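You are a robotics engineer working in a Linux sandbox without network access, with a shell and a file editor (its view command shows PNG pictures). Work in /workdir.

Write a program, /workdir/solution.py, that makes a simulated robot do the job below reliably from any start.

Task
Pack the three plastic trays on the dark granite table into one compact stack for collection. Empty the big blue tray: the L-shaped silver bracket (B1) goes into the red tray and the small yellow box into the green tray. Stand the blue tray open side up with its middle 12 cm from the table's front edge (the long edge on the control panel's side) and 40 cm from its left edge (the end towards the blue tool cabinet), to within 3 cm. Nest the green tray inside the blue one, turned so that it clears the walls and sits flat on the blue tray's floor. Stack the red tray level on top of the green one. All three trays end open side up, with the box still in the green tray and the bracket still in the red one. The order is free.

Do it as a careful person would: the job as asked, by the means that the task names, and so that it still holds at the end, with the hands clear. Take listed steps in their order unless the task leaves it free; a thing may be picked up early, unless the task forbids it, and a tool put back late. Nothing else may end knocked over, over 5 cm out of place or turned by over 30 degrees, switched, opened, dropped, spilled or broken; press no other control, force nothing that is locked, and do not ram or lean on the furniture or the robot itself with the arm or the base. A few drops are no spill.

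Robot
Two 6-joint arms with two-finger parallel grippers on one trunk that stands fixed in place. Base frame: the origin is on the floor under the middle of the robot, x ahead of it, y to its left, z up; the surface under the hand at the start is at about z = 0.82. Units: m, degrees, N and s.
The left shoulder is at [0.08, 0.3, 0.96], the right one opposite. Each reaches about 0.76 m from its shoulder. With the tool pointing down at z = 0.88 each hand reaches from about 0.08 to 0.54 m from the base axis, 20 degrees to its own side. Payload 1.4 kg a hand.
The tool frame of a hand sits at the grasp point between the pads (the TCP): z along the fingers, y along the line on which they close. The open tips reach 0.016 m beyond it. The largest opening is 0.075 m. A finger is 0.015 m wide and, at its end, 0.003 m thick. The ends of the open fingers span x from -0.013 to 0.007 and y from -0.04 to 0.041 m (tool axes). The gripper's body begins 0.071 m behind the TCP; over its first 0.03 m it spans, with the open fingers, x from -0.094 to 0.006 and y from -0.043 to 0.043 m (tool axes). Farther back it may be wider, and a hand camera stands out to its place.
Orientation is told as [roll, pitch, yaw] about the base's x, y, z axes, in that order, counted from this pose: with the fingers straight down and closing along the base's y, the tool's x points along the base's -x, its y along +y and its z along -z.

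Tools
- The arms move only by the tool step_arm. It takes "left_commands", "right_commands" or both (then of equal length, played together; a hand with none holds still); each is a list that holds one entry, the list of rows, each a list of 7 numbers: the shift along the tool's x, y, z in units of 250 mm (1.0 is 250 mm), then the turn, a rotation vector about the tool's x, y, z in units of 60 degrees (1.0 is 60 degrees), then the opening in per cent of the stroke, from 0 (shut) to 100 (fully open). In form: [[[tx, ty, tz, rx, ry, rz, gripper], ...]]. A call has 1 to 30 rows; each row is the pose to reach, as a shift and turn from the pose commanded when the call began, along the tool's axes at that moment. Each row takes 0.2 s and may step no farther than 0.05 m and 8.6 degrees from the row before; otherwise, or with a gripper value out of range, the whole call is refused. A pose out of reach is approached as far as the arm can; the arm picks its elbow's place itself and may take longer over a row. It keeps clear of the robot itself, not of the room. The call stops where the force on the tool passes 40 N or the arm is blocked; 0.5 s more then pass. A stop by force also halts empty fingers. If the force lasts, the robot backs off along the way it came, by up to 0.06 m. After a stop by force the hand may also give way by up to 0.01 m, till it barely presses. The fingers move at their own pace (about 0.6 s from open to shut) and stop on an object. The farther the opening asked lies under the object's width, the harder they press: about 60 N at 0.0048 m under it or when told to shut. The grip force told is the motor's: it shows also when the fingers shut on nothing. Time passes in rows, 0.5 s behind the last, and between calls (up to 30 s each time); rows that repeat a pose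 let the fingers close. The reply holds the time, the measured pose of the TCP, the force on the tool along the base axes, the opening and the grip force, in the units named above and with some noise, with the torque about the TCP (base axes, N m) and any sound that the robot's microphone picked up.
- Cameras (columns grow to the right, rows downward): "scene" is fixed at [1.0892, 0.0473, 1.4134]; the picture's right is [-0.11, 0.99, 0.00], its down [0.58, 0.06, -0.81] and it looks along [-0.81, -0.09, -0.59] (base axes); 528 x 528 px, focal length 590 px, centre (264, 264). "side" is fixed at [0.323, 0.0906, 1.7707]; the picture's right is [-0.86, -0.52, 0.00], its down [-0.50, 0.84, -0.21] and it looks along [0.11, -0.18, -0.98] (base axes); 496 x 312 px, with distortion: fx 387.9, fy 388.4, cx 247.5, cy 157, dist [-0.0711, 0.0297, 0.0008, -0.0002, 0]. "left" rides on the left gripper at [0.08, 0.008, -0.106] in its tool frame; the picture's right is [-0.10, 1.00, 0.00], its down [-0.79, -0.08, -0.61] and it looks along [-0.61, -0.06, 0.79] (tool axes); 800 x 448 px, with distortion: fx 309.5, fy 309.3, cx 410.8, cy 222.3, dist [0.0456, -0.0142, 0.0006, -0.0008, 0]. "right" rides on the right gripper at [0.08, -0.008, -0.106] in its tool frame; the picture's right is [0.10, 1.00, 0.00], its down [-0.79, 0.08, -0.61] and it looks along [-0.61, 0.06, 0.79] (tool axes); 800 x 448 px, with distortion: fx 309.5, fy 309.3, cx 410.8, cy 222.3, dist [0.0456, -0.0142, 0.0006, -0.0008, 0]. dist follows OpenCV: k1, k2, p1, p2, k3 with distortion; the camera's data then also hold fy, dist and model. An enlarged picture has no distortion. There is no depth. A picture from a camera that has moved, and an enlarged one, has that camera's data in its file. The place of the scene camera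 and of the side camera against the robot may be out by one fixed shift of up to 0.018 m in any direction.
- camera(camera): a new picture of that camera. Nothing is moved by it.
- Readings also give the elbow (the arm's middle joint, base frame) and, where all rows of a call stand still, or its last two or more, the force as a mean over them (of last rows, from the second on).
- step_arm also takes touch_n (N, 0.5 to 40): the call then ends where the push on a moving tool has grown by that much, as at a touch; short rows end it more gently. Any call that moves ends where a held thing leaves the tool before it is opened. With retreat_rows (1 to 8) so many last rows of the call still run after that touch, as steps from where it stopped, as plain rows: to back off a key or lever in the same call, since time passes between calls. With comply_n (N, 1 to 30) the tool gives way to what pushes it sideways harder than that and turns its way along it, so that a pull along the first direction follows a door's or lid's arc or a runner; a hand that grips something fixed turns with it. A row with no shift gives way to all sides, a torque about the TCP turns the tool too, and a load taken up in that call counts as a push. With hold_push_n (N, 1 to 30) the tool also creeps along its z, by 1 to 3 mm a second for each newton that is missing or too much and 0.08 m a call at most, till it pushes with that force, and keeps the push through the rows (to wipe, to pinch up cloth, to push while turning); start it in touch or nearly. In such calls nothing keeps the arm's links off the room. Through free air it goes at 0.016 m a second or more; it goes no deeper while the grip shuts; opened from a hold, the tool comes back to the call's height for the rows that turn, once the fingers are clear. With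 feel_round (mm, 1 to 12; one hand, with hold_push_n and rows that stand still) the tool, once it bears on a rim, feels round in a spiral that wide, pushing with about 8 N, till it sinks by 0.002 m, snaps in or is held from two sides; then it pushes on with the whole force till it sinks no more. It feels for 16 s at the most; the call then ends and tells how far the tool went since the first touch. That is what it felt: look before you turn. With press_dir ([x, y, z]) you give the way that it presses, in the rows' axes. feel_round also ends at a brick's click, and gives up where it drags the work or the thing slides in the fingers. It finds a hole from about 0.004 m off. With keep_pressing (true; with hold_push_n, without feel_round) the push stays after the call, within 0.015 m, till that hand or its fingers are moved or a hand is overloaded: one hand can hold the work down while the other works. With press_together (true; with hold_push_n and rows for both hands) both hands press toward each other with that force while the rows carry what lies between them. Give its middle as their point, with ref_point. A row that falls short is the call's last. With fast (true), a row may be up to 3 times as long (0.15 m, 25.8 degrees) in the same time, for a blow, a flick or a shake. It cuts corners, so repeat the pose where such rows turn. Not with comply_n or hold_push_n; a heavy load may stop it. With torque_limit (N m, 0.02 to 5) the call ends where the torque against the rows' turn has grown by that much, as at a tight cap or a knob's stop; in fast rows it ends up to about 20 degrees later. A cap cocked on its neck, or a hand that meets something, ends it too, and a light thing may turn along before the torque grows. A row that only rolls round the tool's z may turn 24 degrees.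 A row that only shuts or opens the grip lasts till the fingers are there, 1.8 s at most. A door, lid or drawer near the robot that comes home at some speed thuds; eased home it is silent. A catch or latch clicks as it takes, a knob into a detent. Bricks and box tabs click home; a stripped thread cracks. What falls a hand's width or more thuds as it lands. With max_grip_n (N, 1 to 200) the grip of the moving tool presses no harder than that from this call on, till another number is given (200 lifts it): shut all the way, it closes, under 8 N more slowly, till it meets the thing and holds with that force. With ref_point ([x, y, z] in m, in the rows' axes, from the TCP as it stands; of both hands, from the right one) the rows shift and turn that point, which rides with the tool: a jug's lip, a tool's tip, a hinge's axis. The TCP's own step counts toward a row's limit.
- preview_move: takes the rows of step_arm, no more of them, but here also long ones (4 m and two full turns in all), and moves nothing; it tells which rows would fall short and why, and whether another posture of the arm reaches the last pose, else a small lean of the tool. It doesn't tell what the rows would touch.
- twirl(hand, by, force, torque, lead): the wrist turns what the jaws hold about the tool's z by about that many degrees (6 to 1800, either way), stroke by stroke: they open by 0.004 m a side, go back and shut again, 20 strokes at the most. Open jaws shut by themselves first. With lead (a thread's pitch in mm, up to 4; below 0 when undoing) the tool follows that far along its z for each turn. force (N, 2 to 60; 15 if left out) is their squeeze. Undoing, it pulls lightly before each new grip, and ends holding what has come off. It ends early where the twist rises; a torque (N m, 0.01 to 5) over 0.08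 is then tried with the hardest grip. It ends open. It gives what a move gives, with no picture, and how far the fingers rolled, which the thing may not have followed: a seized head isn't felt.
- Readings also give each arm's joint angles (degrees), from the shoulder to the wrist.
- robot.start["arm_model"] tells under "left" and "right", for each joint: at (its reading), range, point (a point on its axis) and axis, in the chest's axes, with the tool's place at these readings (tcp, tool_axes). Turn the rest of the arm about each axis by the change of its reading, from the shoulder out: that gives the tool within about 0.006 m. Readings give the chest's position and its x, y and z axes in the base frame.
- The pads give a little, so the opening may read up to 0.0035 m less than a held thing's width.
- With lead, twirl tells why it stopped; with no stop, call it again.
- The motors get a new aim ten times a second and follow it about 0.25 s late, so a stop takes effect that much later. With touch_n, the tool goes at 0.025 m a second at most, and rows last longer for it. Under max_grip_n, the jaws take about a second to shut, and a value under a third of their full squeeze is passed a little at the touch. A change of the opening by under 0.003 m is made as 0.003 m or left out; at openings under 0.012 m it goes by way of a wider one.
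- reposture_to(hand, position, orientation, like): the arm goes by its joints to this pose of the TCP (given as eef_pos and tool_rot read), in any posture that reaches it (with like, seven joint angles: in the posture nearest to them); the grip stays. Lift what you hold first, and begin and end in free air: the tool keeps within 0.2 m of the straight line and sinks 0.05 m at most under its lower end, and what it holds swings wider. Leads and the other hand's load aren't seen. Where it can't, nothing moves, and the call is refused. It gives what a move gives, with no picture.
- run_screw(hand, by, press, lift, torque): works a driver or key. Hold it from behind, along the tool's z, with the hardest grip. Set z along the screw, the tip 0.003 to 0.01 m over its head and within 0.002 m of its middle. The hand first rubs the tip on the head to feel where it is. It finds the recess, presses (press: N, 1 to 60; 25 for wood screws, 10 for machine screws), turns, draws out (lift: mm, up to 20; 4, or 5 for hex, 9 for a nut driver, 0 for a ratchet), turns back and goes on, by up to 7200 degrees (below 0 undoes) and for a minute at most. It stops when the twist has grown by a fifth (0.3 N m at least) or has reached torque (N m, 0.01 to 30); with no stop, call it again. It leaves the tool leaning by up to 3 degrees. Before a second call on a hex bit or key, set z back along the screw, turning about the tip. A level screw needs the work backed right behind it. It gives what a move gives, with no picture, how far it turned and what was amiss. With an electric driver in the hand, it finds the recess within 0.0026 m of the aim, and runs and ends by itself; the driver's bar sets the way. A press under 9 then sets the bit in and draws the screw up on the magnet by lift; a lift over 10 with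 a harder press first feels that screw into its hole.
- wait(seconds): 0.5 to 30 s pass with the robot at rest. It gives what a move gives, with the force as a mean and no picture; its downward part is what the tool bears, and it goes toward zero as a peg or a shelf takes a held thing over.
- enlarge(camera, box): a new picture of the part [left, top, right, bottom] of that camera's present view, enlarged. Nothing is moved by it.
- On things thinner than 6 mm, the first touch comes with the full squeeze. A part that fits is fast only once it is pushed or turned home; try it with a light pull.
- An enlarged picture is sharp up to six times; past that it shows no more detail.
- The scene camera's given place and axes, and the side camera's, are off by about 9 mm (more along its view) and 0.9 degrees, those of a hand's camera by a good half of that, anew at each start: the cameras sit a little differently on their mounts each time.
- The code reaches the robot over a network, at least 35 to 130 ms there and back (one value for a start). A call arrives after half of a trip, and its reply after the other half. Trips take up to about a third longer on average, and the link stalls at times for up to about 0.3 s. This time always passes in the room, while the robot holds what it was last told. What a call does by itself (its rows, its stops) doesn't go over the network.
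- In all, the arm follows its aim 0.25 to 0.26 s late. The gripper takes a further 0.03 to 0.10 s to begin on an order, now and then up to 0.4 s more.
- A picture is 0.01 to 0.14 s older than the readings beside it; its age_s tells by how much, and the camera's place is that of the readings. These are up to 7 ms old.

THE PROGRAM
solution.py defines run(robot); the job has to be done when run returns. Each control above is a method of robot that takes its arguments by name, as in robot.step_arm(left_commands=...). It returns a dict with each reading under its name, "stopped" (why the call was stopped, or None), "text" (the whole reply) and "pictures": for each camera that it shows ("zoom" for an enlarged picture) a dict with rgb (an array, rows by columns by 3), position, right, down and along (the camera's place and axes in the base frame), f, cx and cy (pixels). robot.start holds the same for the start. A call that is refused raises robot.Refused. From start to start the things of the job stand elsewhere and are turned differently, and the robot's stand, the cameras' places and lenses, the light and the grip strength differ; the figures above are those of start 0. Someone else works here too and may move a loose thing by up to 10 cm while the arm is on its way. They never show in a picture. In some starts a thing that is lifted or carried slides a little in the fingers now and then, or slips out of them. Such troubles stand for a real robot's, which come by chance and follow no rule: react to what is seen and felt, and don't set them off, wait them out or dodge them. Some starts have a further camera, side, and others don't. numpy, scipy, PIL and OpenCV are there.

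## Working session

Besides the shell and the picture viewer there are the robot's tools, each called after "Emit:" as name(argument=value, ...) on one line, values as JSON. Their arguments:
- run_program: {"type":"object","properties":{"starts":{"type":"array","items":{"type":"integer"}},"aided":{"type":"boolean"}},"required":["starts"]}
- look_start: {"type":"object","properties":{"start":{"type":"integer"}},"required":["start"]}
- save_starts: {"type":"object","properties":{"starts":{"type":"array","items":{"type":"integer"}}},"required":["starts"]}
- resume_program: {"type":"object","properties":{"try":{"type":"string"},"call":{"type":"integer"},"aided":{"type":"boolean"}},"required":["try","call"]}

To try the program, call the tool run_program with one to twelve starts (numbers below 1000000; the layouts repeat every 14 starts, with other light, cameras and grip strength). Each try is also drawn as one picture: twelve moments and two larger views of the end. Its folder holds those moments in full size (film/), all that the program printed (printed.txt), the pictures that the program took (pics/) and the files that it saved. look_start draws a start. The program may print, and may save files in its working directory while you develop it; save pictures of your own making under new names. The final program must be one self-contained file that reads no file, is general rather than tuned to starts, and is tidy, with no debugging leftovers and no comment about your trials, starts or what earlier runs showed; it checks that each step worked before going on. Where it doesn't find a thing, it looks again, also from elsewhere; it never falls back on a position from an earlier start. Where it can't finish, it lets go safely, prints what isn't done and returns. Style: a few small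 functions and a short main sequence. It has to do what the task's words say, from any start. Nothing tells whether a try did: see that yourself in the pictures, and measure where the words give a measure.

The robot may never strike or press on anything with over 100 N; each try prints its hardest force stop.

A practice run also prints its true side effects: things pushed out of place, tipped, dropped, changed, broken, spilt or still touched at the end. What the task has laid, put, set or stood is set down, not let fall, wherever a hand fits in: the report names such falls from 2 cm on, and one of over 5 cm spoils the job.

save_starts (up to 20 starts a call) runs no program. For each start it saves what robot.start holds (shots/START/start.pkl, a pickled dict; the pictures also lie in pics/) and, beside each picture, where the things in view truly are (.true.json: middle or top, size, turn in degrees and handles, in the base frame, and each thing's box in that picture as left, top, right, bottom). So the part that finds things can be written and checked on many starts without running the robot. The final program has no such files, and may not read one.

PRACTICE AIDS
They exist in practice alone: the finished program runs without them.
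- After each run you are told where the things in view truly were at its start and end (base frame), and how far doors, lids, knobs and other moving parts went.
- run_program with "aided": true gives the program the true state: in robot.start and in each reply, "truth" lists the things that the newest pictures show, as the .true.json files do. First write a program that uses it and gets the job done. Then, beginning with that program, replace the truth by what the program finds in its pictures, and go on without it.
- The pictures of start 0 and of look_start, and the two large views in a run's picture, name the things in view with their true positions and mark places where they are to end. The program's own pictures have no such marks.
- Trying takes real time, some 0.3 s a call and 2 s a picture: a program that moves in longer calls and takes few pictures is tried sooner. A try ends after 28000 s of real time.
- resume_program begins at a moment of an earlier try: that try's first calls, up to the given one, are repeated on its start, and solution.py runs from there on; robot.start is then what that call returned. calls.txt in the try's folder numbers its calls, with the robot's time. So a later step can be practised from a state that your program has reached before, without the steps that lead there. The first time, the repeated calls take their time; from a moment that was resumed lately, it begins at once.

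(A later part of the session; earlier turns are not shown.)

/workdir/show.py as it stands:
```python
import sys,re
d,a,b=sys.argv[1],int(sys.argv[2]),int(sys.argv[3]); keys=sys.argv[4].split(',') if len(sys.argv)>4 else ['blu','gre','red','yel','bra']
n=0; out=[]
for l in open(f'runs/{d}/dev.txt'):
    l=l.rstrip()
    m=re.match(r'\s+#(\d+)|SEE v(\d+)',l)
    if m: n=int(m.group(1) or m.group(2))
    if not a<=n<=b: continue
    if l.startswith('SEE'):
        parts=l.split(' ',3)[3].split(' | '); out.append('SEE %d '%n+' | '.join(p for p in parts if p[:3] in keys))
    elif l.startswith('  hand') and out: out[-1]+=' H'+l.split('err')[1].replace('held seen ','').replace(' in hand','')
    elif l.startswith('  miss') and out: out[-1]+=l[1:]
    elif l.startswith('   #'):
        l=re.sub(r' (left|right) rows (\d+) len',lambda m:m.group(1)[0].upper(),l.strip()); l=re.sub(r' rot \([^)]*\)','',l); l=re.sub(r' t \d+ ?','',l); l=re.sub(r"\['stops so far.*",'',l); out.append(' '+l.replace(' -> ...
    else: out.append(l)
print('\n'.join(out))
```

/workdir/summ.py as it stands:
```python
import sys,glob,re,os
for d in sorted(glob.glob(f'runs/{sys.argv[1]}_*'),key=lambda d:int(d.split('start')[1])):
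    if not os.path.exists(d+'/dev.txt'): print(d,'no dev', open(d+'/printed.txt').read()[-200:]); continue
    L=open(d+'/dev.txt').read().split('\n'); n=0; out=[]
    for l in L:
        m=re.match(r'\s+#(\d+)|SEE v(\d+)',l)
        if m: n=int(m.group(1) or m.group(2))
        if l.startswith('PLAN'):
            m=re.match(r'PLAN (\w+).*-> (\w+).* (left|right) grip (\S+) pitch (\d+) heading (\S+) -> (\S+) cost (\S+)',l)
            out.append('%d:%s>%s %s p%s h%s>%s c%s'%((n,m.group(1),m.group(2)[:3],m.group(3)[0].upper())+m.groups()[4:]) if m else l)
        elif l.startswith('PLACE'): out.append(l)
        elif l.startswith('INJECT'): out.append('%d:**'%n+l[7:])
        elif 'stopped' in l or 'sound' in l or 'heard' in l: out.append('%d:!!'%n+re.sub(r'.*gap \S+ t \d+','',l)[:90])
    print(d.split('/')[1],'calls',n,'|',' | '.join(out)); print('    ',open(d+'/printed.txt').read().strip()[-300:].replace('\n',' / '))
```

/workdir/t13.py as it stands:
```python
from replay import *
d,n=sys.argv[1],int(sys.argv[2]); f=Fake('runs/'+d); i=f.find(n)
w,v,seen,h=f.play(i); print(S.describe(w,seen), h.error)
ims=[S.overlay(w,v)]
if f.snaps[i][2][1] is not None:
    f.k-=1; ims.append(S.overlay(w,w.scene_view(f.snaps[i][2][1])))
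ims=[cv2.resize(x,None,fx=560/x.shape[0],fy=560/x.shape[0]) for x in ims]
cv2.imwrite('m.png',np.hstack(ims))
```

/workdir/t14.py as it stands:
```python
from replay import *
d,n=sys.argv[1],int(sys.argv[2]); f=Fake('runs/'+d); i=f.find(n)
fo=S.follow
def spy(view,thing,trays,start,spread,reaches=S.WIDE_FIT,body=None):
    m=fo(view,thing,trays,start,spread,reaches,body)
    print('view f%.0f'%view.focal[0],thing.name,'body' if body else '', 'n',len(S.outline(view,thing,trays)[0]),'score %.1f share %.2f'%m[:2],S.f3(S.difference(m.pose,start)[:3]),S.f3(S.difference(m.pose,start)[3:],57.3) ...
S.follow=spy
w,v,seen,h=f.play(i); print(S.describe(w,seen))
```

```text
truly, at the start (base frame, m): angle bracket middle [0.604, 0.083, 0.831], turned -90.0 degrees; reject tray middle [0.518, 0.272, 0.837], turned -157.0 degrees; stylus box middle [0.601, -0.007, 0.832], turned 0.0 degrees; pass tray middle [0.46, -0.193, 0.837], turned 14.0 degrees; incoming tray middle [0.571, 0.055, 0.834], turned -90.0 degrees; granite table middle [0.95, -0.43, 0.755], turned -90.0 degrees; program dial middle [0.64, -0.294, 0.852], turned to 0.0 degrees (shut 0.0, open 150.0); speed dial middle [0.64, -0.228, 0.852], turned to 75.0 degrees (shut 0.0, open 150.0); minus y key middle [0.646, -0.378, 0.847], slid to -0.0 (shut 0.0, open 0.003); minus x key middle [0.676, -0.348, 0.847], slid to -0.0 (shut 0.0, open 0.003); plus x key middle [0.676, -0.408, 0.847], slid to -0.0 (shut 0.0, open 0.003); down key middle [0.654, -0.454, 0.847], slid to -0.0 (shut 0.0, open 0.003); back light switch middle [0.706, -0.29, 0.846], turned to -11.0 degrees (shut -11.0, open 11.0); dome light switch middle [0.706, -0.255, 0.846], turned to -11.0 degrees (shut -11.0, open 11.0); plus y key middle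 [0.706, -0.378, 0.847], slid to -0.0 (shut 0.0, open 0.003); ring light switch middle [0.706, -0.22, 0.846], turned to 11.0 degrees (shut -11.0, open 11.0)
truly, at the end (base frame, m): angle bracket middle [0.477, 0.004, 0.87], turned -46.0 degrees; reject tray middle [0.468, 0.004, 0.876], turned -180.0 degrees; stylus box middle [0.468, 0.007, 0.836], turned 92.0 degrees; pass tray middle [0.467, 0.006, 0.841], turned 90.0 degrees; incoming tray middle [0.465, 0.003, 0.834], turned -89.0 degrees; granite table middle [0.95, -0.43, 0.755], turned -90.0 degrees; program dial middle [0.64, -0.294, 0.852], turned to 0.0 degrees (shut 0.0, open 150.0); minus y key middle [0.646, -0.378, 0.847], slid to -0.0 (shut 0.0, open 0.003); speed dial middle [0.64, -0.228, 0.852], turned to 75.0 degrees (shut 0.0, open 150.0); down key middle [0.654, -0.454, 0.847], slid to -0.0 (shut 0.0, open 0.003); minus x key middle [0.676, -0.348, 0.847], slid to -0.0 (shut 0.0, open 0.003); plus x key middle [0.676, -0.408, 0.847], slid to -0.0 (shut 0.0, open 0.003); park key middle [0.654, -0.5, 0.847], slid to -0.0 (shut 0.0, open 0.003); run key middle [0.654, -0.54, 0.847], slid to -0.0 (shut 0.0, open 0.003); plus y key middle [0.706, -0.378, 0.847], slid to -0.0 (shut 0.0, open 0.003); back light switch middle [0.706, -0.29, 0.846], turned to -11.0 degrees (shut -11.0, open 11.0)
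truly, parts that move: program dial turns from 0 (shut) to 150 (open) degrees: 0 at the start, 0 to 0 on the way, 0 at the end; speed dial turns from 0 (shut) to 150 (open) degrees: 75 at the start, 75 to 75 on the way, 75 at the end; minus y key slides from 0 (shut) to 3 (open) mm: -0 at the start, -0 to -0 on the way, -0 at the end; minus x key slides from 0 (shut) to 3 (open) mm: -0 at the start, -0 to -0 on the way, -0 at the end; plus x key slides from 0 (shut) to 3 (open) mm: -0 at the start, -0 to -0 on the way, -0 at the end; down key slides from 0 (shut) to 3 (open) mm: -0 at the start, -0 to -0 on the way, -0 at the end; back light switch turns from -11 (shut) to 11 (open) degrees: -11 at the start, -11 to -11 on the way, -11 at the end; dome light switch turns from -11 (shut) to 11 (open) degrees: -11 at the start, -11 to -11 on the way, -11 at the end
The trays are stacked, with the box in the green one and the bracket in the red one.

start 24: the program ran to its end; ended at 209 s after 133 calls; force stops 0; side effects: none; picture: runs/014_start24/film.png
truly, at the start (base frame, m): angle bracket middle [0.589, 0.063, 0.831], turned -90.0 degrees; reject tray middle [0.51, 0.28, 0.837], turned 69.0 degrees; stylus box middle [0.586, -0.027, 0.832], turned 0.0 degrees; pass tray middle [0.466, -0.184, 0.837], turned 128.0 degrees; incoming tray middle [0.556, 0.035, 0.834], turned -90.0 degrees; granite table middle [0.9, -0.38, 0.755], turned -90.0 degrees; program dial middle [0.59, -0.244, 0.852], turned to 0.0 degrees (shut 0.0, open 150.0); minus y key middle [0.596, -0.328, 0.847], slid to -0.0 (shut 0.0, open 0.003); speed dial middle [0.59, -0.178, 0.852], turned to 75.0 degrees (shut 0.0, open 150.0); minus x key middle [0.626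, -0.298, 0.847], slid to -0.0 (shut 0.0, open 0.003); down key middle [0.604, -0.404, 0.847], slid to -0.0 (shut 0.0, open 0.003); plus x key middle [0.626, -0.358, 0.847], slid to -0.0 (shut 0.0, open 0.003); park key middle [0.604, -0.45, 0.847], slid to -0.0 (shut 0.0, open 0.003); plus y key middle [0.656, -0.328, 0.847], slid to -0.0 (shut 0.0, open 0.003); back light switch middle [0.656, -0.24, 0.846], turned to -11.0 degrees (shut -11.0, open 11.0); up key middle [0.651, -0.404, 0.847], slid to -0.0 (shut 0.0, open 0.003)
truly, at the end (base frame, m): angle bracket middle [0.423, 0.038, 0.87], turned -88.0 degrees; reject tray middle [0.414, 0.048, 0.876], turned 1.0 degrees; stylus box middle [0.414, 0.055, 0.836], turned 0.0 degrees; pass tray middle [0.413, 0.055, 0.841], turned 90.0 degrees; incoming tray middle [0.413, 0.053, 0.834], turned -90.0 degrees; granite table middle [0.9, -0.38, 0.755], turned -90.0 degrees; minus y key middle [0.596, -0.328, 0.847], slid to -0.0 (shut 0.0, open 0.003); down key middle [0.604, -0.404, 0.847], slid to -0.0 (shut 0.0, open 0.003); program dial middle [0.59, -0.244, 0.852], turned to 0.0 degrees (shut 0.0, open 150.0); park key middle [0.604, -0.45, 0.847], slid to -0.0 (shut 0.0, open 0.003); plus x key middle [0.626, -0.358, 0.847], slid to -0.0 (shut 0.0, open 0.003); minus x key middle [0.626, -0.298, 0.847], slid to -0.0 (shut 0.0, open 0.003); run key middle [0.604, -0.49, 0.847], slid to -0.0 (shut 0.0, open 0.003); speed dial middle [0.59, -0.178, 0.852], turned to 75.0 degrees (shut 0.0, open 150.0); up key middle [0.651, -0.404, 0.847], slid to -0.0 (shut 0.0, open 0.003); plus y key middle [0.656, -0.328, 0.847], slid to -0.0 (shut 0.0, open 0.003)
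truly, parts that move: program dial turns from 0 (shut) to 150 (open) degrees: 0 at the start, 0 to 0 on the way, 0 at the end; minus y key slides from 0 (shut) to 3 (open) mm: -0 at the start, -0 to -0 on the way, -0 at the end; speed dial turns from 0 (shut) to 150 (open) degrees: 75 at the start, 75 to 75 on the way, 75 at the end; minus x key slides from 0 (shut) to 3 (open) mm: -0 at the start, -0 to -0 on the way, -0 at the end; down key slides from 0 (shut) to 3 (open) mm: -0 at the start, -0 to -0 on the way, -0 at the end; plus x key slides from 0 (shut) to 3 (open) mm: -0 at the start, -0 to -0 on the way, -0 at the end; park key slides from 0 (shut) to 3 (open) mm: -0 at the start, -0 to -0 on the way, -0 at the end; plus y key slides from 0 (shut) to 3 (open) mm: -0 at the start, -0 to -0 on the way, -0 at the end
The trays are stacked, with the box in the green one and the bracket in the red one.

start 25: the program ran to its end; ended at 212 s after 138 calls; force stops 0; side effects: none; picture: runs/014_start25/film.png
truly, at the start (base frame, m): angle bracket middle [0.61, -0.004, 0.831], turned -90.0 degrees; reject tray middle [0.556, 0.221, 0.837], turned 133.0 degrees; stylus box middle [0.607, -0.094, 0.832], turned 0.0 degrees; pass tray middle [0.478, -0.22, 0.837], turned -147.0 degrees; incoming tray middle [0.577, -0.032, 0.834], turned -90.0 degrees; granite table middle [0.95, -0.43, 0.755], turned -90.0 degrees; program dial middle [0.64, -0.294, 0.852], turned to 0.0 degrees (shut 0.0, open 150.0); speed dial middle [0.64, -0.228, 0.852], turned to 75.0 degrees (shut 0.0, open 150.0); minus x key middle [0.676, -0.348, 0.847], slid to -0.0 (shut 0.0, open 0.003); down key middle [0.654, -0.454, 0.847], slid to -0.0 (shut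 0.0, open 0.003); plus x key middle [0.676, -0.408, 0.847], slid to -0.0 (shut 0.0, open 0.003); back light switch middle [0.706, -0.29, 0.846], turned to -11.0 degrees (shut -11.0, open 11.0); dome light switch middle [0.706, -0.255, 0.846], turned to -11.0 degrees (shut -11.0, open 11.0); plus y key middle [0.706, -0.378, 0.847], slid to -0.0 (shut 0.0, open 0.003); ring light switch middle [0.706, -0.22, 0.846], turned to 11.0 degrees (shut -11.0, open 11.0); park key middle [0.654, -0.5, 0.847], slid to -0.0 (shut 0.0, open 0.003)
truly, at the end (base frame, m): angle bracket middle [0.464, 0.015, 0.87], turned 1.0 degrees; reject tray middle [0.459, 0.007, 0.876], turned -180.0 degrees; stylus box middle [0.463, 0.007, 0.836], turned 45.0 degrees; pass tray middle [0.462, 0.007, 0.841], turned -89.0 degrees; incoming tray middle [0.461, 0.005, 0.834], turned -90.0 degrees; granite table middle [0.95, -0.43, 0.755], turned -90.0 degrees; minus y key middle [0.646, -0.378, 0.847], slid to -0.0 (shut 0.0, open 0.003); program dial middle [0.64, -0.294, 0.852], turned to 0.0 degrees (shut 0.0, open 150.0); down key middle [0.654, -0.454, 0.847], slid to -0.0 (shut 0.0, open 0.003); speed dial middle [0.64, -0.228, 0.852], turned to 75.0 degrees (shut 0.0, open 150.0); minus x key middle [0.676, -0.348, 0.847], slid to -0.0 (shut 0.0, open 0.003); plus x key middle [0.676, -0.408, 0.847], slid to -0.0 (shut 0.0, open 0.003); park key middle [0.654, -0.5, 0.847], slid to -0.0 (shut 0.0, open 0.003); run key middle [0.654, -0.54, 0.847], slid to -0.0 (shut 0.0, open 0.003); plus y key middle [0.706, -0.378, 0.847], slid to -0.0 (shut 0.0, open 0.003); up key middle [0.701, -0.454, 0.847], slid to -0.0 (shut 0.0, open 0.003)
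truly, parts that move: program dial turns from 0 (shut) to 150 (open) degrees: 0 at the start, 0 to 0 on the way, 0 at the end; speed dial turns from 0 (shut) to 150 (open) degrees: 75 at the start, 75 to 75 on the way, 75 at the end; minus x key slides from 0 (shut) to 3 (open) mm: -0 at the start, -0 to -0 on the way, -0 at the end; down key slides from 0 (shut) to 3 (open) mm: -0 at the start, -0 to -0 on the way, -0 at the end; plus x key slides from 0 (shut) to 3 (open) mm: -0 at the start, -0 to -0 on the way, -0 at the end; back light switch turns from -11 (shut) to 11 (open) degrees: -11 at the start, -11 to -11 on the way, -11 at the end; dome light switch turns from -11 (shut) to 11 (open) degrees: -11 at the start, -11 to -11 on the way, -11 at the end; plus y key slides from 0 (shut) to 3 (open) mm: -0 at the start, -0 to -0 on the way, -0 at the end
The trays are stacked, with the box in the green one and the bracket in the red one.

start 26: the program ran to its end; ended at 208 s after 139 calls; force stops 0; side effects: none; picture: runs/014_start26/film.png
truly, at the start (base frame, m): angle bracket middle [0.601, -0.067, 0.831], turned -90.0 degrees; reject tray middle [0.545, 0.174, 0.837], turned -18.0 degrees; stylus box middle [0.598, -0.157, 0.832], turned 0.0 degrees; pass tray middle [0.511, -0.319, 0.837], turned 0.0 degrees; incoming tray middle [0.568, -0.095, 0.834], turned -90.0 degrees; granite table middle [1.0, -0.48, 0.755], turned -90.0 degrees; speed dial middle [0.69, -0.278, 0.852], turned to 75.0 degrees (shut 0.0, open 150.0); program dial middle [0.69, -0.344, 0.852], turned to 0.0 degrees (shut 0.0, open 150.0); minus y key middle [0.696, -0.428, 0.847], slid to -0.0 (shut 0.0, open 0.003); minus x key middle [0.726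, -0.398, 0.847], slid to -0.0 (shut 0.0, open 0.003); dome light switch middle [0.756, -0.305, 0.846], turned to -11.0 degrees (shut -11.0, open 11.0); back light switch middle [0.756, -0.34, 0.846], turned to -11.0 degrees (shut -11.0, open 11.0); ring light switch middle [0.756, -0.27, 0.846], turned to 11.0 degrees (shut -11.0, open 11.0); plus x key middle [0.726, -0.458, 0.847], slid to -0.0 (shut 0.0, open 0.003); down key middle [0.704, -0.504, 0.847], slid to -0.0 (shut 0.0, open 0.003); plus y key middle [0.756, -0.428, 0.847], slid to -0.0 (shut 0.0, open 0.003)
truly, at the end (base frame, m): angle bracket middle [0.526, -0.053, 0.87], turned -90.0 degrees; reject tray middle [0.516, -0.048, 0.876], turned 0.0 degrees; stylus box middle [0.515, -0.046, 0.836], turned 90.0 degrees; pass tray middle [0.514, -0.046, 0.841], turned 90.0 degrees; incoming tray middle [0.514, -0.047, 0.834], turned -90.0 degrees; granite table middle [1.0, -0.48, 0.755], turned -90.0 degrees; program dial middle [0.69, -0.344, 0.852], turned to 0.0 degrees (shut 0.0, open 150.0); speed dial middle [0.69, -0.278, 0.852], turned to 75.0 degrees (shut 0.0, open 150.0); minus y key middle [0.696, -0.428, 0.847], slid to -0.0 (shut 0.0, open 0.003); minus x key middle [0.726, -0.398, 0.847], slid to -0.0 (shut 0.0, open 0.003); down key middle [0.704, -0.504, 0.847], slid to -0.0 (shut 0.0, open 0.003); plus x key middle [0.726, -0.458, 0.847], slid to -0.0 (shut 0.0, open 0.003); park key middle [0.704, -0.55, 0.847], slid to -0.0 (shut 0.0, open 0.003); back light switch middle [0.756, -0.34, 0.846], turned to -11.0 degrees (shut -11.0, open 11.0); dome light switch middle [0.756, -0.305, 0.846], turned to -11.0 degrees (shut -11.0, open 11.0); plus y key middle [0.756, -0.428, 0.847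], slid to -0.0 (shut 0.0, open 0.003)
truly, parts that move: speed dial turns from 0 (shut) to 150 (open) degrees: 75 at the start, 75 to 75 on the way, 75 at the end; program dial turns from 0 (shut) to 150 (open) degrees: 0 at the start, 0 to 0 on the way, 0 at the end; minus y key slides from 0 (shut) to 3 (open) mm: -0 at the start, -0 to -0 on the way, -0 at the end; minus x key slides from 0 (shut) to 3 (open) mm: -0 at the start, -0 to -0 on the way, -0 at the end; dome light switch turns from -11 (shut) to 11 (open) degrees: -11 at the start, -11 to -11 on the way, -11 at the end; back light switch turns from -11 (shut) to 11 (open) degrees: -11 at the start, -11 to -11 on the way, -11 at the end; ring light switch turns from -11 (shut) to 11 (open) degrees: 11 at the start, 11 to 11 on the way, 11 at the end; plus x key slides from 0 (shut) to 3 (open) mm: -0 at the start, -0 to -0 on the way, -0 at the end
The trays are stacked, with the box in the green one and the bracket in the red one.

start 27: the program ran to its end; ended at 213 s after 143 calls; force stops 0; side effects: none; picture: runs/014_start27/film.png
truly, at the start (base frame, m): angle bracket middle [0.619, 0.044, 0.831], turned -90.0 degrees; reject tray middle [0.528, 0.302, 0.837], turned -29.0 degrees; stylus box middle [0.616, -0.046, 0.832], turned 0.0 degrees; pass tray middle [0.529, -0.184, 0.837], turned 87.0 degrees; incoming tray middle [0.586, 0.016, 0.834], turned -90.0 degrees; granite table middle [0.95, -0.43, 0.755], turned -90.0 degrees; program dial middle [0.64, -0.294, 0.852], turned to 0.0 degrees (shut 0.0, open 150.0); speed dial middle [0.64, -0.228, 0.852], turned to 75.0 degrees (shut 0.0, open 150.0); minus y key middle [0.646, -0.378, 0.847], slid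 to -0.0 (shut 0.0, open 0.003); minus x key middle [0.676, -0.348, 0.847], slid to -0.0 (shut 0.0, open 0.003); plus x key middle [0.676, -0.408, 0.847], slid to -0.0 (shut 0.0, open 0.003); back light switch middle [0.706, -0.29, 0.846], turned to -11.0 degrees (shut -11.0, open 11.0); dome light switch middle [0.706, -0.255, 0.846], turned to -11.0 degrees (shut -11.0, open 11.0); plus y key middle [0.706, -0.378, 0.847], slid to -0.0 (shut 0.0, open 0.003); ring light switch middle [0.706, -0.22, 0.846], turned to 11.0 degrees (shut -11.0, open 11.0); park key middle [0.654, -0.5, 0.847], slid to -0.0 (shut 0.0, open 0.003)
truly, at the end (base frame, m): angle bracket middle [0.468, 0.019, 0.87], turned 46.0 degrees; reject tray middle [0.464, 0.01, 0.876], turned 1.0 degrees; stylus box middle [0.464, 0.01, 0.836], turned 0.0 degrees; pass tray middle [0.464, 0.011, 0.841], turned 90.0 degrees; incoming tray middle [0.462, 0.009, 0.834], turned -90.0 degrees; granite table middle [0.95, -0.43, 0.755], turned -90.0 degrees; minus y key middle [0.646, -0.378, 0.847], slid to -0.0 (shut 0.0, open 0.003); program dial middle [0.64, -0.294, 0.852], turned to 0.0 degrees (shut 0.0, open 150.0); down key middle [0.654, -0.454, 0.847], slid to -0.0 (shut 0.0, open 0.003); speed dial middle [0.64, -0.228, 0.852], turned to 75.0 degrees (shut 0.0, open 150.0); minus x key middle [0.676, -0.348, 0.847], slid to -0.0 (shut 0.0, open 0.003); plus x key middle [0.676, -0.408, 0.847], slid to -0.0 (shut 0.0, open 0.003); park key middle [0.654, -0.5, 0.847], slid to -0.0 (shut 0.0, open 0.003); run key middle [0.654, -0.54, 0.847], slid to -0.0 (shut 0.0, open 0.003); plus y key middle [0.706, -0.378, 0.847], slid to -0.0 (shut 0.0, open 0.003); up key middle [0.701, -0.454, 0.847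], slid to -0.0 (shut 0.0, open 0.003)
truly, parts that move: program dial turns from 0 (shut) to 150 (open) degrees: 0 at the start, 0 to 0 on the way, 0 at the end; speed dial turns from 0 (shut) to 150 (open) degrees: 75 at the start, 75 to 75 on the way, 75 at the end; minus y key slides from 0 (shut) to 3 (open) mm: -0 at the start, -0 to -0 on the way, -0 at the end; minus x key slides from 0 (shut) to 3 (open) mm: -0 at the start, -0 to -0 on the way, -0 at the end; plus x key slides from 0 (shut) to 3 (open) mm: -0 at the start, -0 to -0 on the way, -0 at the end; back light switch turns from -11 (shut) to 11 (open) degrees: -11 at the start, -11 to -11 on the way, -11 at the end; dome light switch turns from -11 (shut) to 11 (open) degrees: -11 at the start, -11 to -11 on the way, -11 at the end; plus y key slides from 0 (shut) to 3 (open) mm: -0 at the start, -0 to -0 on the way, -0 at the end
The trays are stacked, with the box in the green one and the bracket in the red one.

start 28: the program ran to its end; ended at 231 s after 157 calls; force stops 0; side effects: none; picture: runs/014_start28/film.png
truly, at the start (base frame, m): angle bracket middle [0.606, 0.075, 0.831], turned -90.0 degrees; reject tray middle [0.486, 0.229, 0.837], turned -9.0 degrees; stylus box middle [0.603, -0.015, 0.832], turned 0.0 degrees; pass tray middle [0.466, -0.227, 0.837], turned -148.0 degrees; incoming tray middle [0.573, 0.047, 0.834], turned -90.0 degrees; granite table middle [1.0, -0.43, 0.755], turned -90.0 degrees; program dial middle [0.69, -0.294, 0.852], turned to 0.0 degrees (shut 0.0, open 150.0); speed dial middle [0.69, -0.228, 0.852], turned to 75.0 degrees (shut 0.0, open 150.0); minus y key middle [0.696, -0.378, 0.847], slid to -0.0 (shut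 0.0, open 0.003); minus x key middle [0.726, -0.348, 0.847], slid to -0.0 (shut 0.0, open 0.003); down key middle [0.704, -0.454, 0.847], slid to -0.0 (shut 0.0, open 0.003); plus x key middle [0.726, -0.408, 0.847], slid to -0.0 (shut 0.0, open 0.003); back light switch middle [0.756, -0.29, 0.846], turned to -11.0 degrees (shut -11.0, open 11.0); dome light switch middle [0.756, -0.255, 0.846], turned to -11.0 degrees (shut -11.0, open 11.0); park key middle [0.704, -0.5, 0.847], slid to -0.0 (shut 0.0, open 0.003); plus y key middle [0.756, -0.378, 0.847], slid to -0.0 (shut 0.0, open 0.003)
truly, at the end (base frame, m): angle bracket middle [0.53, -0.004, 0.87], turned -90.0 degrees; reject tray middle [0.52, 0.002, 0.876], turned 1.0 degrees; stylus box middle [0.518, 0.004, 0.836], turned 91.0 degrees; pass tray middle [0.516, 0.002, 0.841], turned -89.0 degrees; incoming tray middle [0.518, 0.0, 0.834], turned -90.0 degrees; granite table middle [1.0, -0.43, 0.755], turned -90.0 degrees; minus y key middle [0.696, -0.378, 0.847], slid to -0.0 (shut 0.0, open 0.003); program dial middle [0.69, -0.294, 0.852], turned to 0.0 degrees (shut 0.0, open 150.0); down key middle [0.704, -0.454, 0.847], slid to -0.0 (shut 0.0, open 0.003); speed dial middle [0.69, -0.228, 0.852], turned to 75.0 degrees (shut 0.0, open 150.0); minus x key middle [0.726, -0.348, 0.847], slid to -0.0 (shut 0.0, open 0.003); park key middle [0.704, -0.5, 0.847], slid to -0.0 (shut 0.0, open 0.003); plus x key middle [0.726, -0.408, 0.847], slid to -0.0 (shut 0.0, open 0.003); run key middle [0.704, -0.54, 0.847], slid to -0.0 (shut 0.0, open 0.003); plus y key middle [0.756, -0.378, 0.847], slid to -0.0 (shut 0.0, open 0.003); up key middle [0.751, -0.454, 0.847], slid to -0.0 (shut 0.0, open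 0.003)
truly, parts that move: program dial turns from 0 (shut) to 150 (open) degrees: 0 at the start, 0 to 0 on the way, 0 at the end; speed dial turns from 0 (shut) to 150 (open) degrees: 75 at the start, 75 to 75 on the way, 75 at the end; minus y key slides from 0 (shut) to 3 (open) mm: -0 at the start, -0 to -0 on the way, -0 at the end; minus x key slides from 0 (shut) to 3 (open) mm: -0 at the start, -0 to -0 on the way, -0 at the end; down key slides from 0 (shut) to 3 (open) mm: -0 at the start, -0 to -0 on the way, -0 at the end; plus x key slides from 0 (shut) to 3 (open) mm: -0 at the start, -0 to -0 on the way, -0 at the end; back light switch turns from -11 (shut) to 11 (open) degrees: -11 at the start, -11 to -11 on the way, -11 at the end; dome light switch turns from -11 (shut) to 11 (open) degrees: -11 at the start, -11 to -11 on the way, -11 at the end
The blue tray slipped out of the fingers.
The trays are stacked, with the box in the green one and the bracket in the red one.

start 29: the program ran to its end; ended at 439 s after 370 calls; force stops 0; side effects: none; picture: runs/014_start29/film.png
truly, at the start (base frame, m): angle bracket middle [0.579, -0.063, 0.831], turned -90.0 degrees; reject tray middle [0.52, 0.172, 0.837], turned -131.0 degrees; stylus box middle [0.576, -0.153, 0.832], turned 0.0 degrees; pass tray middle [0.449, -0.338, 0.837], turned 16.0 degrees; incoming tray middle [0.546, -0.091, 0.834], turned -90.0 degrees; granite table middle [0.95, -0.48, 0.755], turned -90.0 degrees; speed dial middle [0.64, -0.278, 0.852], turned to 75.0 degrees (shut 0.0, open 150.0); program dial middle [0.64, -0.344, 0.852], turned to 0.0 degrees (shut 0.0, open 150.0); minus y key middle [0.646, -0.428, 0.847], slid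 to -0.0 (shut 0.0, open 0.003); minus x key middle [0.676, -0.398, 0.847], slid to -0.0 (shut 0.0, open 0.003); dome light switch middle [0.706, -0.305, 0.846], turned to -11.0 degrees (shut -11.0, open 11.0); back light switch middle [0.706, -0.34, 0.846], turned to -11.0 degrees (shut -11.0, open 11.0); ring light switch middle [0.706, -0.27, 0.846], turned to 11.0 degrees (shut -11.0, open 11.0); plus x key middle [0.676, -0.458, 0.847], slid to -0.0 (shut 0.0, open 0.003); down key middle [0.654, -0.504, 0.847], slid to -0.0 (shut 0.0, open 0.003); plus y key middle [0.706, -0.428, 0.847], slid to -0.0 (shut 0.0, open 0.003)
truly, at the end (base frame, m): angle bracket middle [0.498, -0.068, 0.886], turned -122.0 degrees; reject tray middle [0.464, -0.053, 0.876], turned -178.0 degrees; stylus box middle [0.463, -0.052, 0.836], turned 91.0 degrees; pass tray middle [0.462, -0.05, 0.841], turned 92.0 degrees; incoming tray middle [0.46, -0.048, 0.834], turned -89.0 degrees; granite table middle [0.95, -0.48, 0.755], turned -90.0 degrees; program dial middle [0.64, -0.344, 0.852], turned to 0.0 degrees (shut 0.0, open 150.0); speed dial middle [0.64, -0.278, 0.852], turned to 75.0 degrees (shut 0.0, open 150.0); minus y key middle [0.646, -0.428, 0.847], slid to -0.0 (shut 0.0, open 0.003); minus x key middle [0.676, -0.398, 0.847], slid to -0.0 (shut 0.0, open 0.003); down key middle [0.654, -0.504, 0.847], slid to -0.0 (shut 0.0, open 0.003); plus x key middle [0.676, -0.458, 0.847], slid to -0.0 (shut 0.0, open 0.003); back light switch middle [0.706, -0.34, 0.846], turned to -11.0 degrees (shut -11.0, open 11.0); park key middle [0.654, -0.55, 0.847], slid to -0.0 (shut 0.0, open 0.003); dome light switch middle [0.706, -0.305, 0.846], turned to -11.0 degrees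 (shut -11.0, open 11.0); plus y key middle [0.706, -0.428, 0.847], slid to -0.0 (shut 0.0, open 0.003)
truly, parts that move: speed dial turns from 0 (shut) to 150 (open) degrees: 75 at the start, 75 to 75 on the way, 75 at the end; program dial turns from 0 (shut) to 150 (open) degrees: 0 at the start, 0 to 0 on the way, 0 at the end; minus y key slides from 0 (shut) to 3 (open) mm: -0 at the start, -0 to -0 on the way, -0 at the end; minus x key slides from 0 (shut) to 3 (open) mm: -0 at the start, -0 to -0 on the way, -0 at the end; dome light switch turns from -11 (shut) to 11 (open) degrees: -11 at the start, -11 to -11 on the way, -11 at the end; back light switch turns from -11 (shut) to 11 (open) degrees: -11 at the start, -11 to -11 on the way, -11 at the end; ring light switch turns from -11 (shut) to 11 (open) degrees: 11 at the start, 11 to 11 on the way, 11 at the end; plus x key slides from 0 (shut) to 3 (open) mm: -0 at the start, -0 to -0 on the way, -0 at the end
The trays are stacked, with the box in the green one and the bracket in the red one.

start 30: the program ran to its end; ended at 199 s after 134 calls; force stops 0; side effects: none; picture: runs/014_start30/film.png
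truly, at the start (base frame, m): angle bracket middle [0.622, 0.064, 0.831], turned -90.0 degrees; reject tray middle [0.524, 0.265, 0.837], turned -160.0 degrees; stylus box middle [0.619, -0.026, 0.832], turned 0.0 degrees; pass tray middle [0.531, -0.204, 0.837], turned 117.0 degrees; incoming tray middle [0.589, 0.036, 0.834], turned -90.0 degrees; granite table middle [1.0, -0.43, 0.755], turned -90.0 degrees; program dial middle [0.69, -0.294, 0.852], turned to 0.0 degrees (shut 0.0, open 150.0); speed dial middle [0.69, -0.228, 0.852], turned to 75.0 degrees (shut 0.0, open 150.0); minus y key middle [0.696, -0.378, 0.847], slid to -0.0 (shut 0.0, open 0.003); minus x key middle [0.726, -0.348, 0.847], slid to -0.0 (shut 0.0, open 0.003); down key middle [0.704, -0.454, 0.847], slid to -0.0 (shut 0.0, open 0.003); plus x key middle [0.726, -0.408, 0.847], slid to -0.0 (shut 0.0, open 0.003); back light switch middle [0.756, -0.29, 0.846], turned to -11.0 degrees (shut -11.0, open 11.0); dome light switch middle [0.756, -0.255, 0.846], turned to -11.0 degrees (shut -11.0, open 11.0); park key middle [0.704, -0.5, 0.847], slid to -0.0 (shut 0.0, open 0.003); ring light switch middle [0.756, -0.22, 0.846], turned to 11.0 degrees (shut -11.0, open 11.0)
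truly, at the end (base frame, m): angle bracket middle [0.527, -0.007, 0.87], turned -90.0 degrees; reject tray middle [0.517, -0.001, 0.876], turned -179.0 degrees; stylus box middle [0.517, 0.001, 0.836], turned -2.0 degrees; pass tray middle [0.515, 0.001, 0.841], turned 90.0 degrees; incoming tray middle [0.515, 0.001, 0.834], turned -90.0 degrees; granite table middle [1.0, -0.43, 0.755], turned -90.0 degrees; program dial middle [0.69, -0.294, 0.852], turned to 0.0 degrees (shut 0.0, open 150.0); minus y key middle [0.696, -0.378, 0.847], slid to -0.0 (shut 0.0, open 0.003); speed dial middle [0.69, -0.228, 0.852], turned to 75.0 degrees (shut 0.0, open 150.0); down key middle [0.704, -0.454, 0.847], slid to -0.0 (shut 0.0, open 0.003); minus x key middle [0.726, -0.348, 0.847], slid to -0.0 (shut 0.0, open 0.003); plus x key middle [0.726, -0.408, 0.847], slid to -0.0 (shut 0.0, open 0.003); park key middle [0.704, -0.5, 0.847], slid to -0.0 (shut 0.0, open 0.003); run key middle [0.704, -0.54, 0.847], slid to -0.0 (shut 0.0, open 0.003); plus y key middle [0.756, -0.378, 0.847], slid to -0.0 (shut 0.0, open 0.003); up key middle [0.751, -0.454, 0.847], slid to -0.0 (shut 0.0, open 0.003)
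truly, parts that move: program dial turns from 0 (shut) to 150 (open) degrees: 0 at the start, 0 to 0 on the way, 0 at the end; speed dial turns from 0 (shut) to 150 (open) degrees: 75 at the start, 75 to 75 on the way, 75 at the end; minus y key slides from 0 (shut) to 3 (open) mm: -0 at the start, -0 to -0 on the way, -0 at the end; minus x key slides from 0 (shut) to 3 (open) mm: -0 at the start, -0 to -0 on the way, -0 at the end; down key slides from 0 (shut) to 3 (open) mm: -0 at the start, -0 to -0 on the way, -0 at the end; plus x key slides from 0 (shut) to 3 (open) mm: -0 at the start, -0 to -0 on the way, -0 at the end; back light switch turns from -11 (shut) to 11 (open) degrees: -11 at the start, -11 to -11 on the way, -11 at the end; dome light switch turns from -11 (shut) to 11 (open) degrees: -11 at the start, -11 to -11 on the way, -11 at the end
The trays are stacked, with the box in the green one and the bracket in the red one.

start 31: the program ran to its end; ended at 200 s after 134 calls; force stops 0; side effects: none; picture: runs/014_start31/film.png
truly, at the start (base frame, m): angle bracket middle [0.624, 0.011, 0.831], turned -90.0 degrees; reject tray middle [0.493, 0.28, 0.837], turned 39.0 degrees; stylus box middle [0.621, -0.079, 0.832], turned 0.0 degrees; pass tray middle [0.487, -0.226, 0.837], turned -33.0 degrees; incoming tray middle [0.591, -0.017, 0.834], turned -90.0 degrees; granite table middle [0.95, -0.43, 0.755], turned -90.0 degrees; program dial middle [0.64, -0.294, 0.852], turned to 0.0 degrees (shut 0.0, open 150.0); speed dial middle [0.64, -0.228, 0.852], turned to 75.0 degrees (shut 0.0, open 150.0); minus y key middle [0.646, -0.378, 0.847], slid to -0.0 (shut 0.0, open 0.003); minus x key middle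 [0.676, -0.348, 0.847], slid to -0.0 (shut 0.0, open 0.003); plus x key middle [0.676, -0.408, 0.847], slid to -0.0 (shut 0.0, open 0.003); down key middle [0.654, -0.454, 0.847], slid to -0.0 (shut 0.0, open 0.003); back light switch middle [0.706, -0.29, 0.846], turned to -11.0 degrees (shut -11.0, open 11.0); dome light switch middle [0.706, -0.255, 0.846], turned to -11.0 degrees (shut -11.0, open 11.0); plus y key middle [0.706, -0.378, 0.847], slid to -0.0 (shut 0.0, open 0.003); ring light switch middle [0.706, -0.22, 0.846], turned to 11.0 degrees (shut -11.0, open 11.0)
truly, at the end (base frame, m): angle bracket middle [0.482, 0.001, 0.87], turned -46.0 degrees; reject tray middle [0.468, 0.004, 0.876], turned 0.0 degrees; stylus box middle [0.467, 0.003, 0.836], turned -46.0 degrees; pass tray middle [0.465, 0.006, 0.841], turned -90.0 degrees; incoming tray middle [0.465, 0.003, 0.834], turned -90.0 degrees; granite table middle [0.95, -0.43, 0.755], turned -90.0 degrees; minus y key middle [0.646, -0.378, 0.847], slid to -0.0 (shut 0.0, open 0.003); program dial middle [0.64, -0.294, 0.852], turned to 0.0 degrees (shut 0.0, open 150.0); down key middle [0.654, -0.454, 0.847], slid to -0.0 (shut 0.0, open 0.003); speed dial middle [0.64, -0.228, 0.852], turned to 75.0 degrees (shut 0.0, open 150.0); minus x key middle [0.676, -0.348, 0.847], slid to -0.0 (shut 0.0, open 0.003); plus x key middle [0.676, -0.408, 0.847], slid to -0.0 (shut 0.0, open 0.003); park key middle [0.654, -0.5, 0.847], slid to -0.0 (shut 0.0, open 0.003); run key middle [0.654, -0.54, 0.847], slid to -0.0 (shut 0.0, open 0.003); plus y key middle [0.706, -0.378, 0.847], slid to -0.0 (shut 0.0, open 0.003); up key middle [0.701, -0.454, 0.847], slid to -0.0 (shut 0.0, open 0.003)
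truly, parts that move: program dial turns from 0 (shut) to 150 (open) degrees: 0 at the start, 0 to 0 on the way, 0 at the end; speed dial turns from 0 (shut) to 150 (open) degrees: 75 at the start, 75 to 75 on the way, 75 at the end; minus y key slides from 0 (shut) to 3 (open) mm: -0 at the start, -0 to -0 on the way, -0 at the end; minus x key slides from 0 (shut) to 3 (open) mm: -0 at the start, -0 to -0 on the way, -0 at the end; plus x key slides from 0 (shut) to 3 (open) mm: -0 at the start, -0 to -0 on the way, -0 at the end; down key slides from 0 (shut) to 3 (open) mm: -0 at the start, -0 to -0 on the way, -0 at the end; back light switch turns from -11 (shut) to 11 (open) degrees: -11 at the start, -11 to -11 on the way, -11 at the end; dome light switch turns from -11 (shut) to 11 (open) degrees: -11 at the start, -11 to -11 on the way, -11 at the end
The trays are stacked, with the box in the green one and the bracket in the red one.
```

```bash
cd /workdir && python3 summ.py 014 | grep -A1 -E "start(28|29) " | cut -c1-1500; python3 trouble.py 014 | cut -c1-700
```

```text
014_start28 calls 157 | PLACE (512,3,820) 90.2 (2,3) | 12:blue>Non L p25 h0>0 c11.6 | 23:!! stopped in row 7 (left hand): the held thing left the tool; the commanded pose is now the | 31:blue>Non L p15 h3>0 c11.2 | 53:bracket>red L p35 h-1>-9 c15.2 | 78:yellow>gre R p25 h0>32 c12.2 | 103:green>blu R p15 h-58>1 c11.1 | 131:red>gre L p25 h-9>1 c10.8
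     The blue tray slipped out of the fingers. / The trays are stacked, with the box in the green one and the bracket in the red one.
014_start29 calls 370 | PLACE (462,-47,820) 90.2 (2,3) | 12:blue>Non R p15 h0>0 c10.3 | 34:bracket>red L p25 h-89>-41 c12.5 | 58:yellow>gre R p15 h2>16 c12.0 | 81:green>blu R p15 h-74>1 c9.3 | 113:red>gre L p15 h-41>-89 c10.2 | 193:red>gre L p15 h-41>-88 c10.3 | 269:red>gre L p15 h-41>-88 c10.3 | 341:red>gre L p15 h-41>-87 c10.3
     The trays are stacked, with the box in the green one and the bracket in the red one.
014_start21 []
014_start22 []
014_start23 []
014_start24 []
014_start25 []
014_start26 []
014_start27 ['27:inco slid [4. 0. 5.]']
014_start28 []
014_start29 ['122:angl tilt 91', '211:reje slid [ 2. -0.  5.]']
014_start30 ['119:reje slid [ 3. -0.  6.]']
014_start31 []
014_start7 []
```

View /workdir/runs/014_start29/film.png

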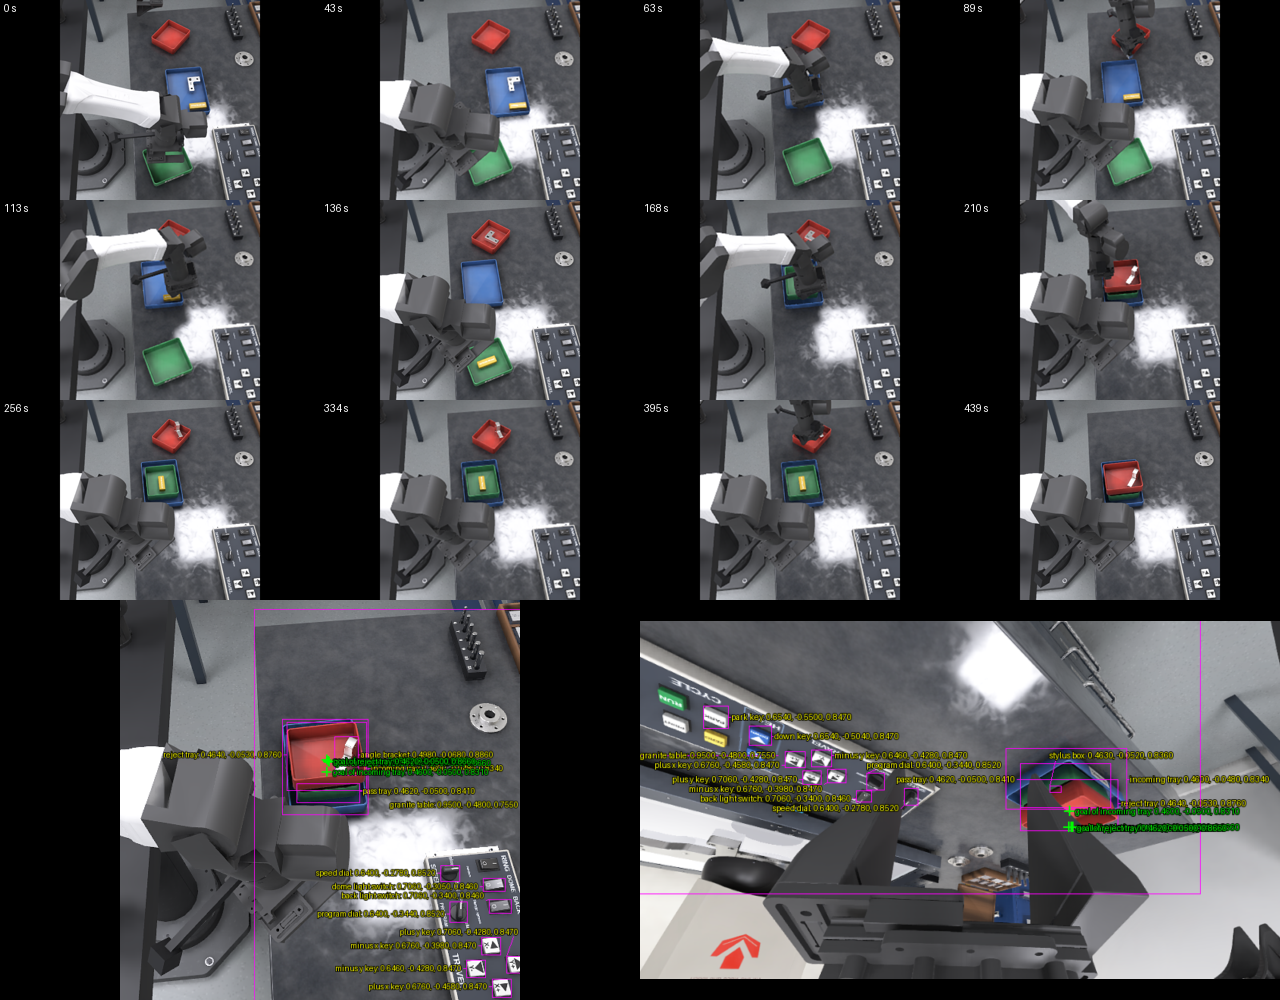

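```bash
cd /workdir && python3 show.py 014_start29 113 150 gre,red,bra | cut -c1-250
```

```text
SEE 113 gre* (460,-48,4) 91 t0 e(2,-1,0)1 T0 | red* (521,173,0) 49 t0 e(1,1,0)0 T0 | bra (531,170,4) -41 t0 e(0,-1,0)-1 T0
PLAN red tray -> green tray left grip (-61,4,32) pitch 15 heading -41 -> -89 cost 10.2 0.1s
 #114L 260 g36(446,150,934) F (-2,1,-0) 27.3 miss (1,1,0)
SEE 115 gre* (460,-48,4) 90 t0 e(2,-1,0)0 T0 | red* (520,172,0) 49 t0 e(-0,0,0)0 T0 | bra* (530,174,4) -41 t0 e(-1,3,0)-1 T0 H (4,11,-8) (3,4,-3)
 #116L 60 g36(471,119,891) F (-4,2,-0) 27.3 miss (-1,1,0)
SEE 117 gre* (460,-48,4) 91 t0 e(2,-1,0)1 T0 | red* (520,172,0) 49 t0 e(0,0,0)0 T0 | bra* (531,173,4) -40 t0 e(0,2,0)-0 T0 H (4,13,-8) (3,4,-3)
 #118L 34 g36(475,115,862) F (-1,2,2) 27.3 miss (2,-1,2)
SEE 119 gre* (460,-48,4) 90 t0 e(2,-1,0)0 T0 | red* (520,172,0) 49 t0 e(0,0,0)0 T0 | bra* (530,173,4) -40 t0 e(-1,2,0)-0 T0 H (4,13,-8) (3,4,-3)
 #120L 0 g0(475,115,861) F (1,1,4) 2.3
 #121L 69 g0(470,117,908) F (1,-1,-4) 2.1 miss (-5,2,-10)
 #122L 13 g0(476,115,919) F (2,0,-2) 2.1 miss (1,0,1)
SEE 123 gre* (460,-49,4) 90 t0 e(2,-2,0)0 T0 | red*! (520,169,49) 51 t2 e(1,0,-3)1 T2 | bra (529,170,53) -38 t2 e(-21,-18,-19)39 T91 H (4,11,-12) (3,4,-3) True (-60,-1,34)
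 #124L 8 g0(474,115,925) F (-0,0,-4) 2.1 miss (-1,-0,-2)
SEE 125 gre* (460,-49,4) 91 t0 e(2,-2,0)1 T0 | red*! (518,168,55) 51 t2 e(1,-0,-4)1 T2 | bra (528,170,59) -38 t2 e(-21,-19,-19)39 T91 H (4,10,-12) (3,4,-3) True (-60,-1,33)
 #126L 101 g0(430,28,927) F (-5,4,-1) 2.1 miss (0,1,0)
SEE 127 gre* (459,-50,4) 91 t0 e(1,-3,0)1 T0 | red*! (492,66,53) 25 t1 e(0,1,-3)1 T0 | bra (501,63,57) -65 t1 e(-28,-6,-18)38 T90 H (8,16,-13) (3,2,-3) True (-60,-2,36)
 #128L 99 g0(394,-64,931) F (-5,6,-4) 2.1 miss (3,0,-0)
SEE 130 gre* (459,-49,4) 90 t0 e(1,-2,0)0 T0 | red*! (465,-51,60) 1 t0 e(1,-3,2)1 T2 | bra (472,-57,65) -89 t0 e(-27,3,-13)38 T89 H (12,15,-10) (2,2,-3) True (-60,-2,36)
 #131L 7 g0(388,-61,923) F (6,-6,-0) 2.1 miss (1,0,-5)
SEE 133 gre* (459,-48,4) 90 t0 e(1,-1,0)0 T0 | red*! (458,-49,54) 0 t2 e(1,-5,5)0 T3 | bra (465,-56,57) -89 t2 e(-27,2,-10)38 T88 H (12,13,-7) (3,2,-4) True (-60,-2,36)
 #134L 21 g0(390,-60,913) F (5,-6,2) 2.1 miss (3,-2,11)
 #135L 21 g0(388,-62,912) F (1,-1,5) 2.1 miss (1,-3,8)
SEE 137 gre* (460,-48,4) 91 t0 e(1,-1,0)1 T0 | red*! (460,-53,46) 0 t2 e(1,-6,5)0 T1 | bra (467,-60,50) -89 t2 e(-26,0,-10)38 T90 H (12,12,-5) (3,2,-4) True (-60,-1,36)
 #138L 14 g0(387,-60,913) F (-7,6,-3) 2.1 miss (-0,1,-10)
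 #139L 21 g0(386,-60,924) F (-2,4,-3) 2.1 miss (-1,2,1)
SEE 141 gre* (460,-48,4) 91 t0 e(1,-1,0)1 T0 | red*! (457,-52,59) 0 t1 e(1,-6,8)0 T1 | bra (464,-58,63) -89 t1 e(-27,-1,-8)38 T89 H (12,10,-4) (3,2,-4) True (-60,-1,37)
 #142L 13 g0(390,-56,919) F (-4,4,-3) 2.1 miss (2,1,-4)
SEE 144 gre* (460,-48,4) 91 t0 e(1,-1,0)1 T0 | red*! (459,-49,54) 1 t0 e(2,-7,7)1 T2 | bra (466,-55,58) -89 t0 e(-27,-1,-7)38 T88 H (10,9,-3) (3,2,-4) True (-60,-2,37)
 #145L 13 g0(392,-58,912) F (6,-6,5) 2.1 miss (3,-3,13)
 #146L 23 g0(392,-58,910) F (-2,2,7) 2.1 miss (3,-4,10)
SEE 148 gre* (460,-48,4) 91 t0 e(1,-0,0)-0 T0 | red*! (462,-53,48) 0 t3 e(1,-7,9)0 T1 | bra (469,-59,53) -89 t3 e(-27,-2,-7)38 T91 H (11,9,-3) (2,1,-4) True (-60,-2,35)
 #149L 11 g0(392,-58,911) F (-6,6,0) 2.1 miss (2,-0,-8)
 #150L 19 g0(391,-60,913) F (4,-2,2) 2.1 miss (0,-2,-6)
```

```bash
cd /workdir && python3 t13.py 014_start29 148; python3 t14.py 014_start29 148
```

```text
blu* (461,-48,0) -89 t0 e(2,-0,0)0 T0 | gre* (460,-48,4) 91 t0 e(1,-0,0)-0 T0 | red*! (462,-53,48) 0 t3 e(1,-7,9)0 T1 | yel (462,-47,8) -90 t0 e(3,2,0)0 T0 | bra (469,-59,53) -89 t3 e(-27,-2,-7)38 T91 [ 0.01050839  0.00907134 -0.00261101  0.03943581  0.01829899 -0.06716385]
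view f310 red tray  n 145 score 7.8 share 0.89 (0,-0,0) (-0,-0,0)
view f1385 blue tray  n 68 score 1.9 share 0.66 (-0,-1,1) (-0,1,0)
view f1385 green tray  n 67 score 6.4 share 0.95 (-1,-1,1) (0,2,1)
view f310 red tray  n 144 score 8.1 share 0.90 (-0,0,-0) (-0,-0,-0)
blu* (461,-48,0) -89 t0 e(2,-0,0)0 T0 | gre* (460,-48,4) 91 t0 e(1,-0,0)-0 T0 | red*! (462,-53,48) 0 t3 e(1,-7,9)0 T1 | yel (462,-47,8) -90 t0 e(3,2,0)0 T0 | bra (469,-59,53) -89 t3 e(-27,-2,-7)38 T91
```

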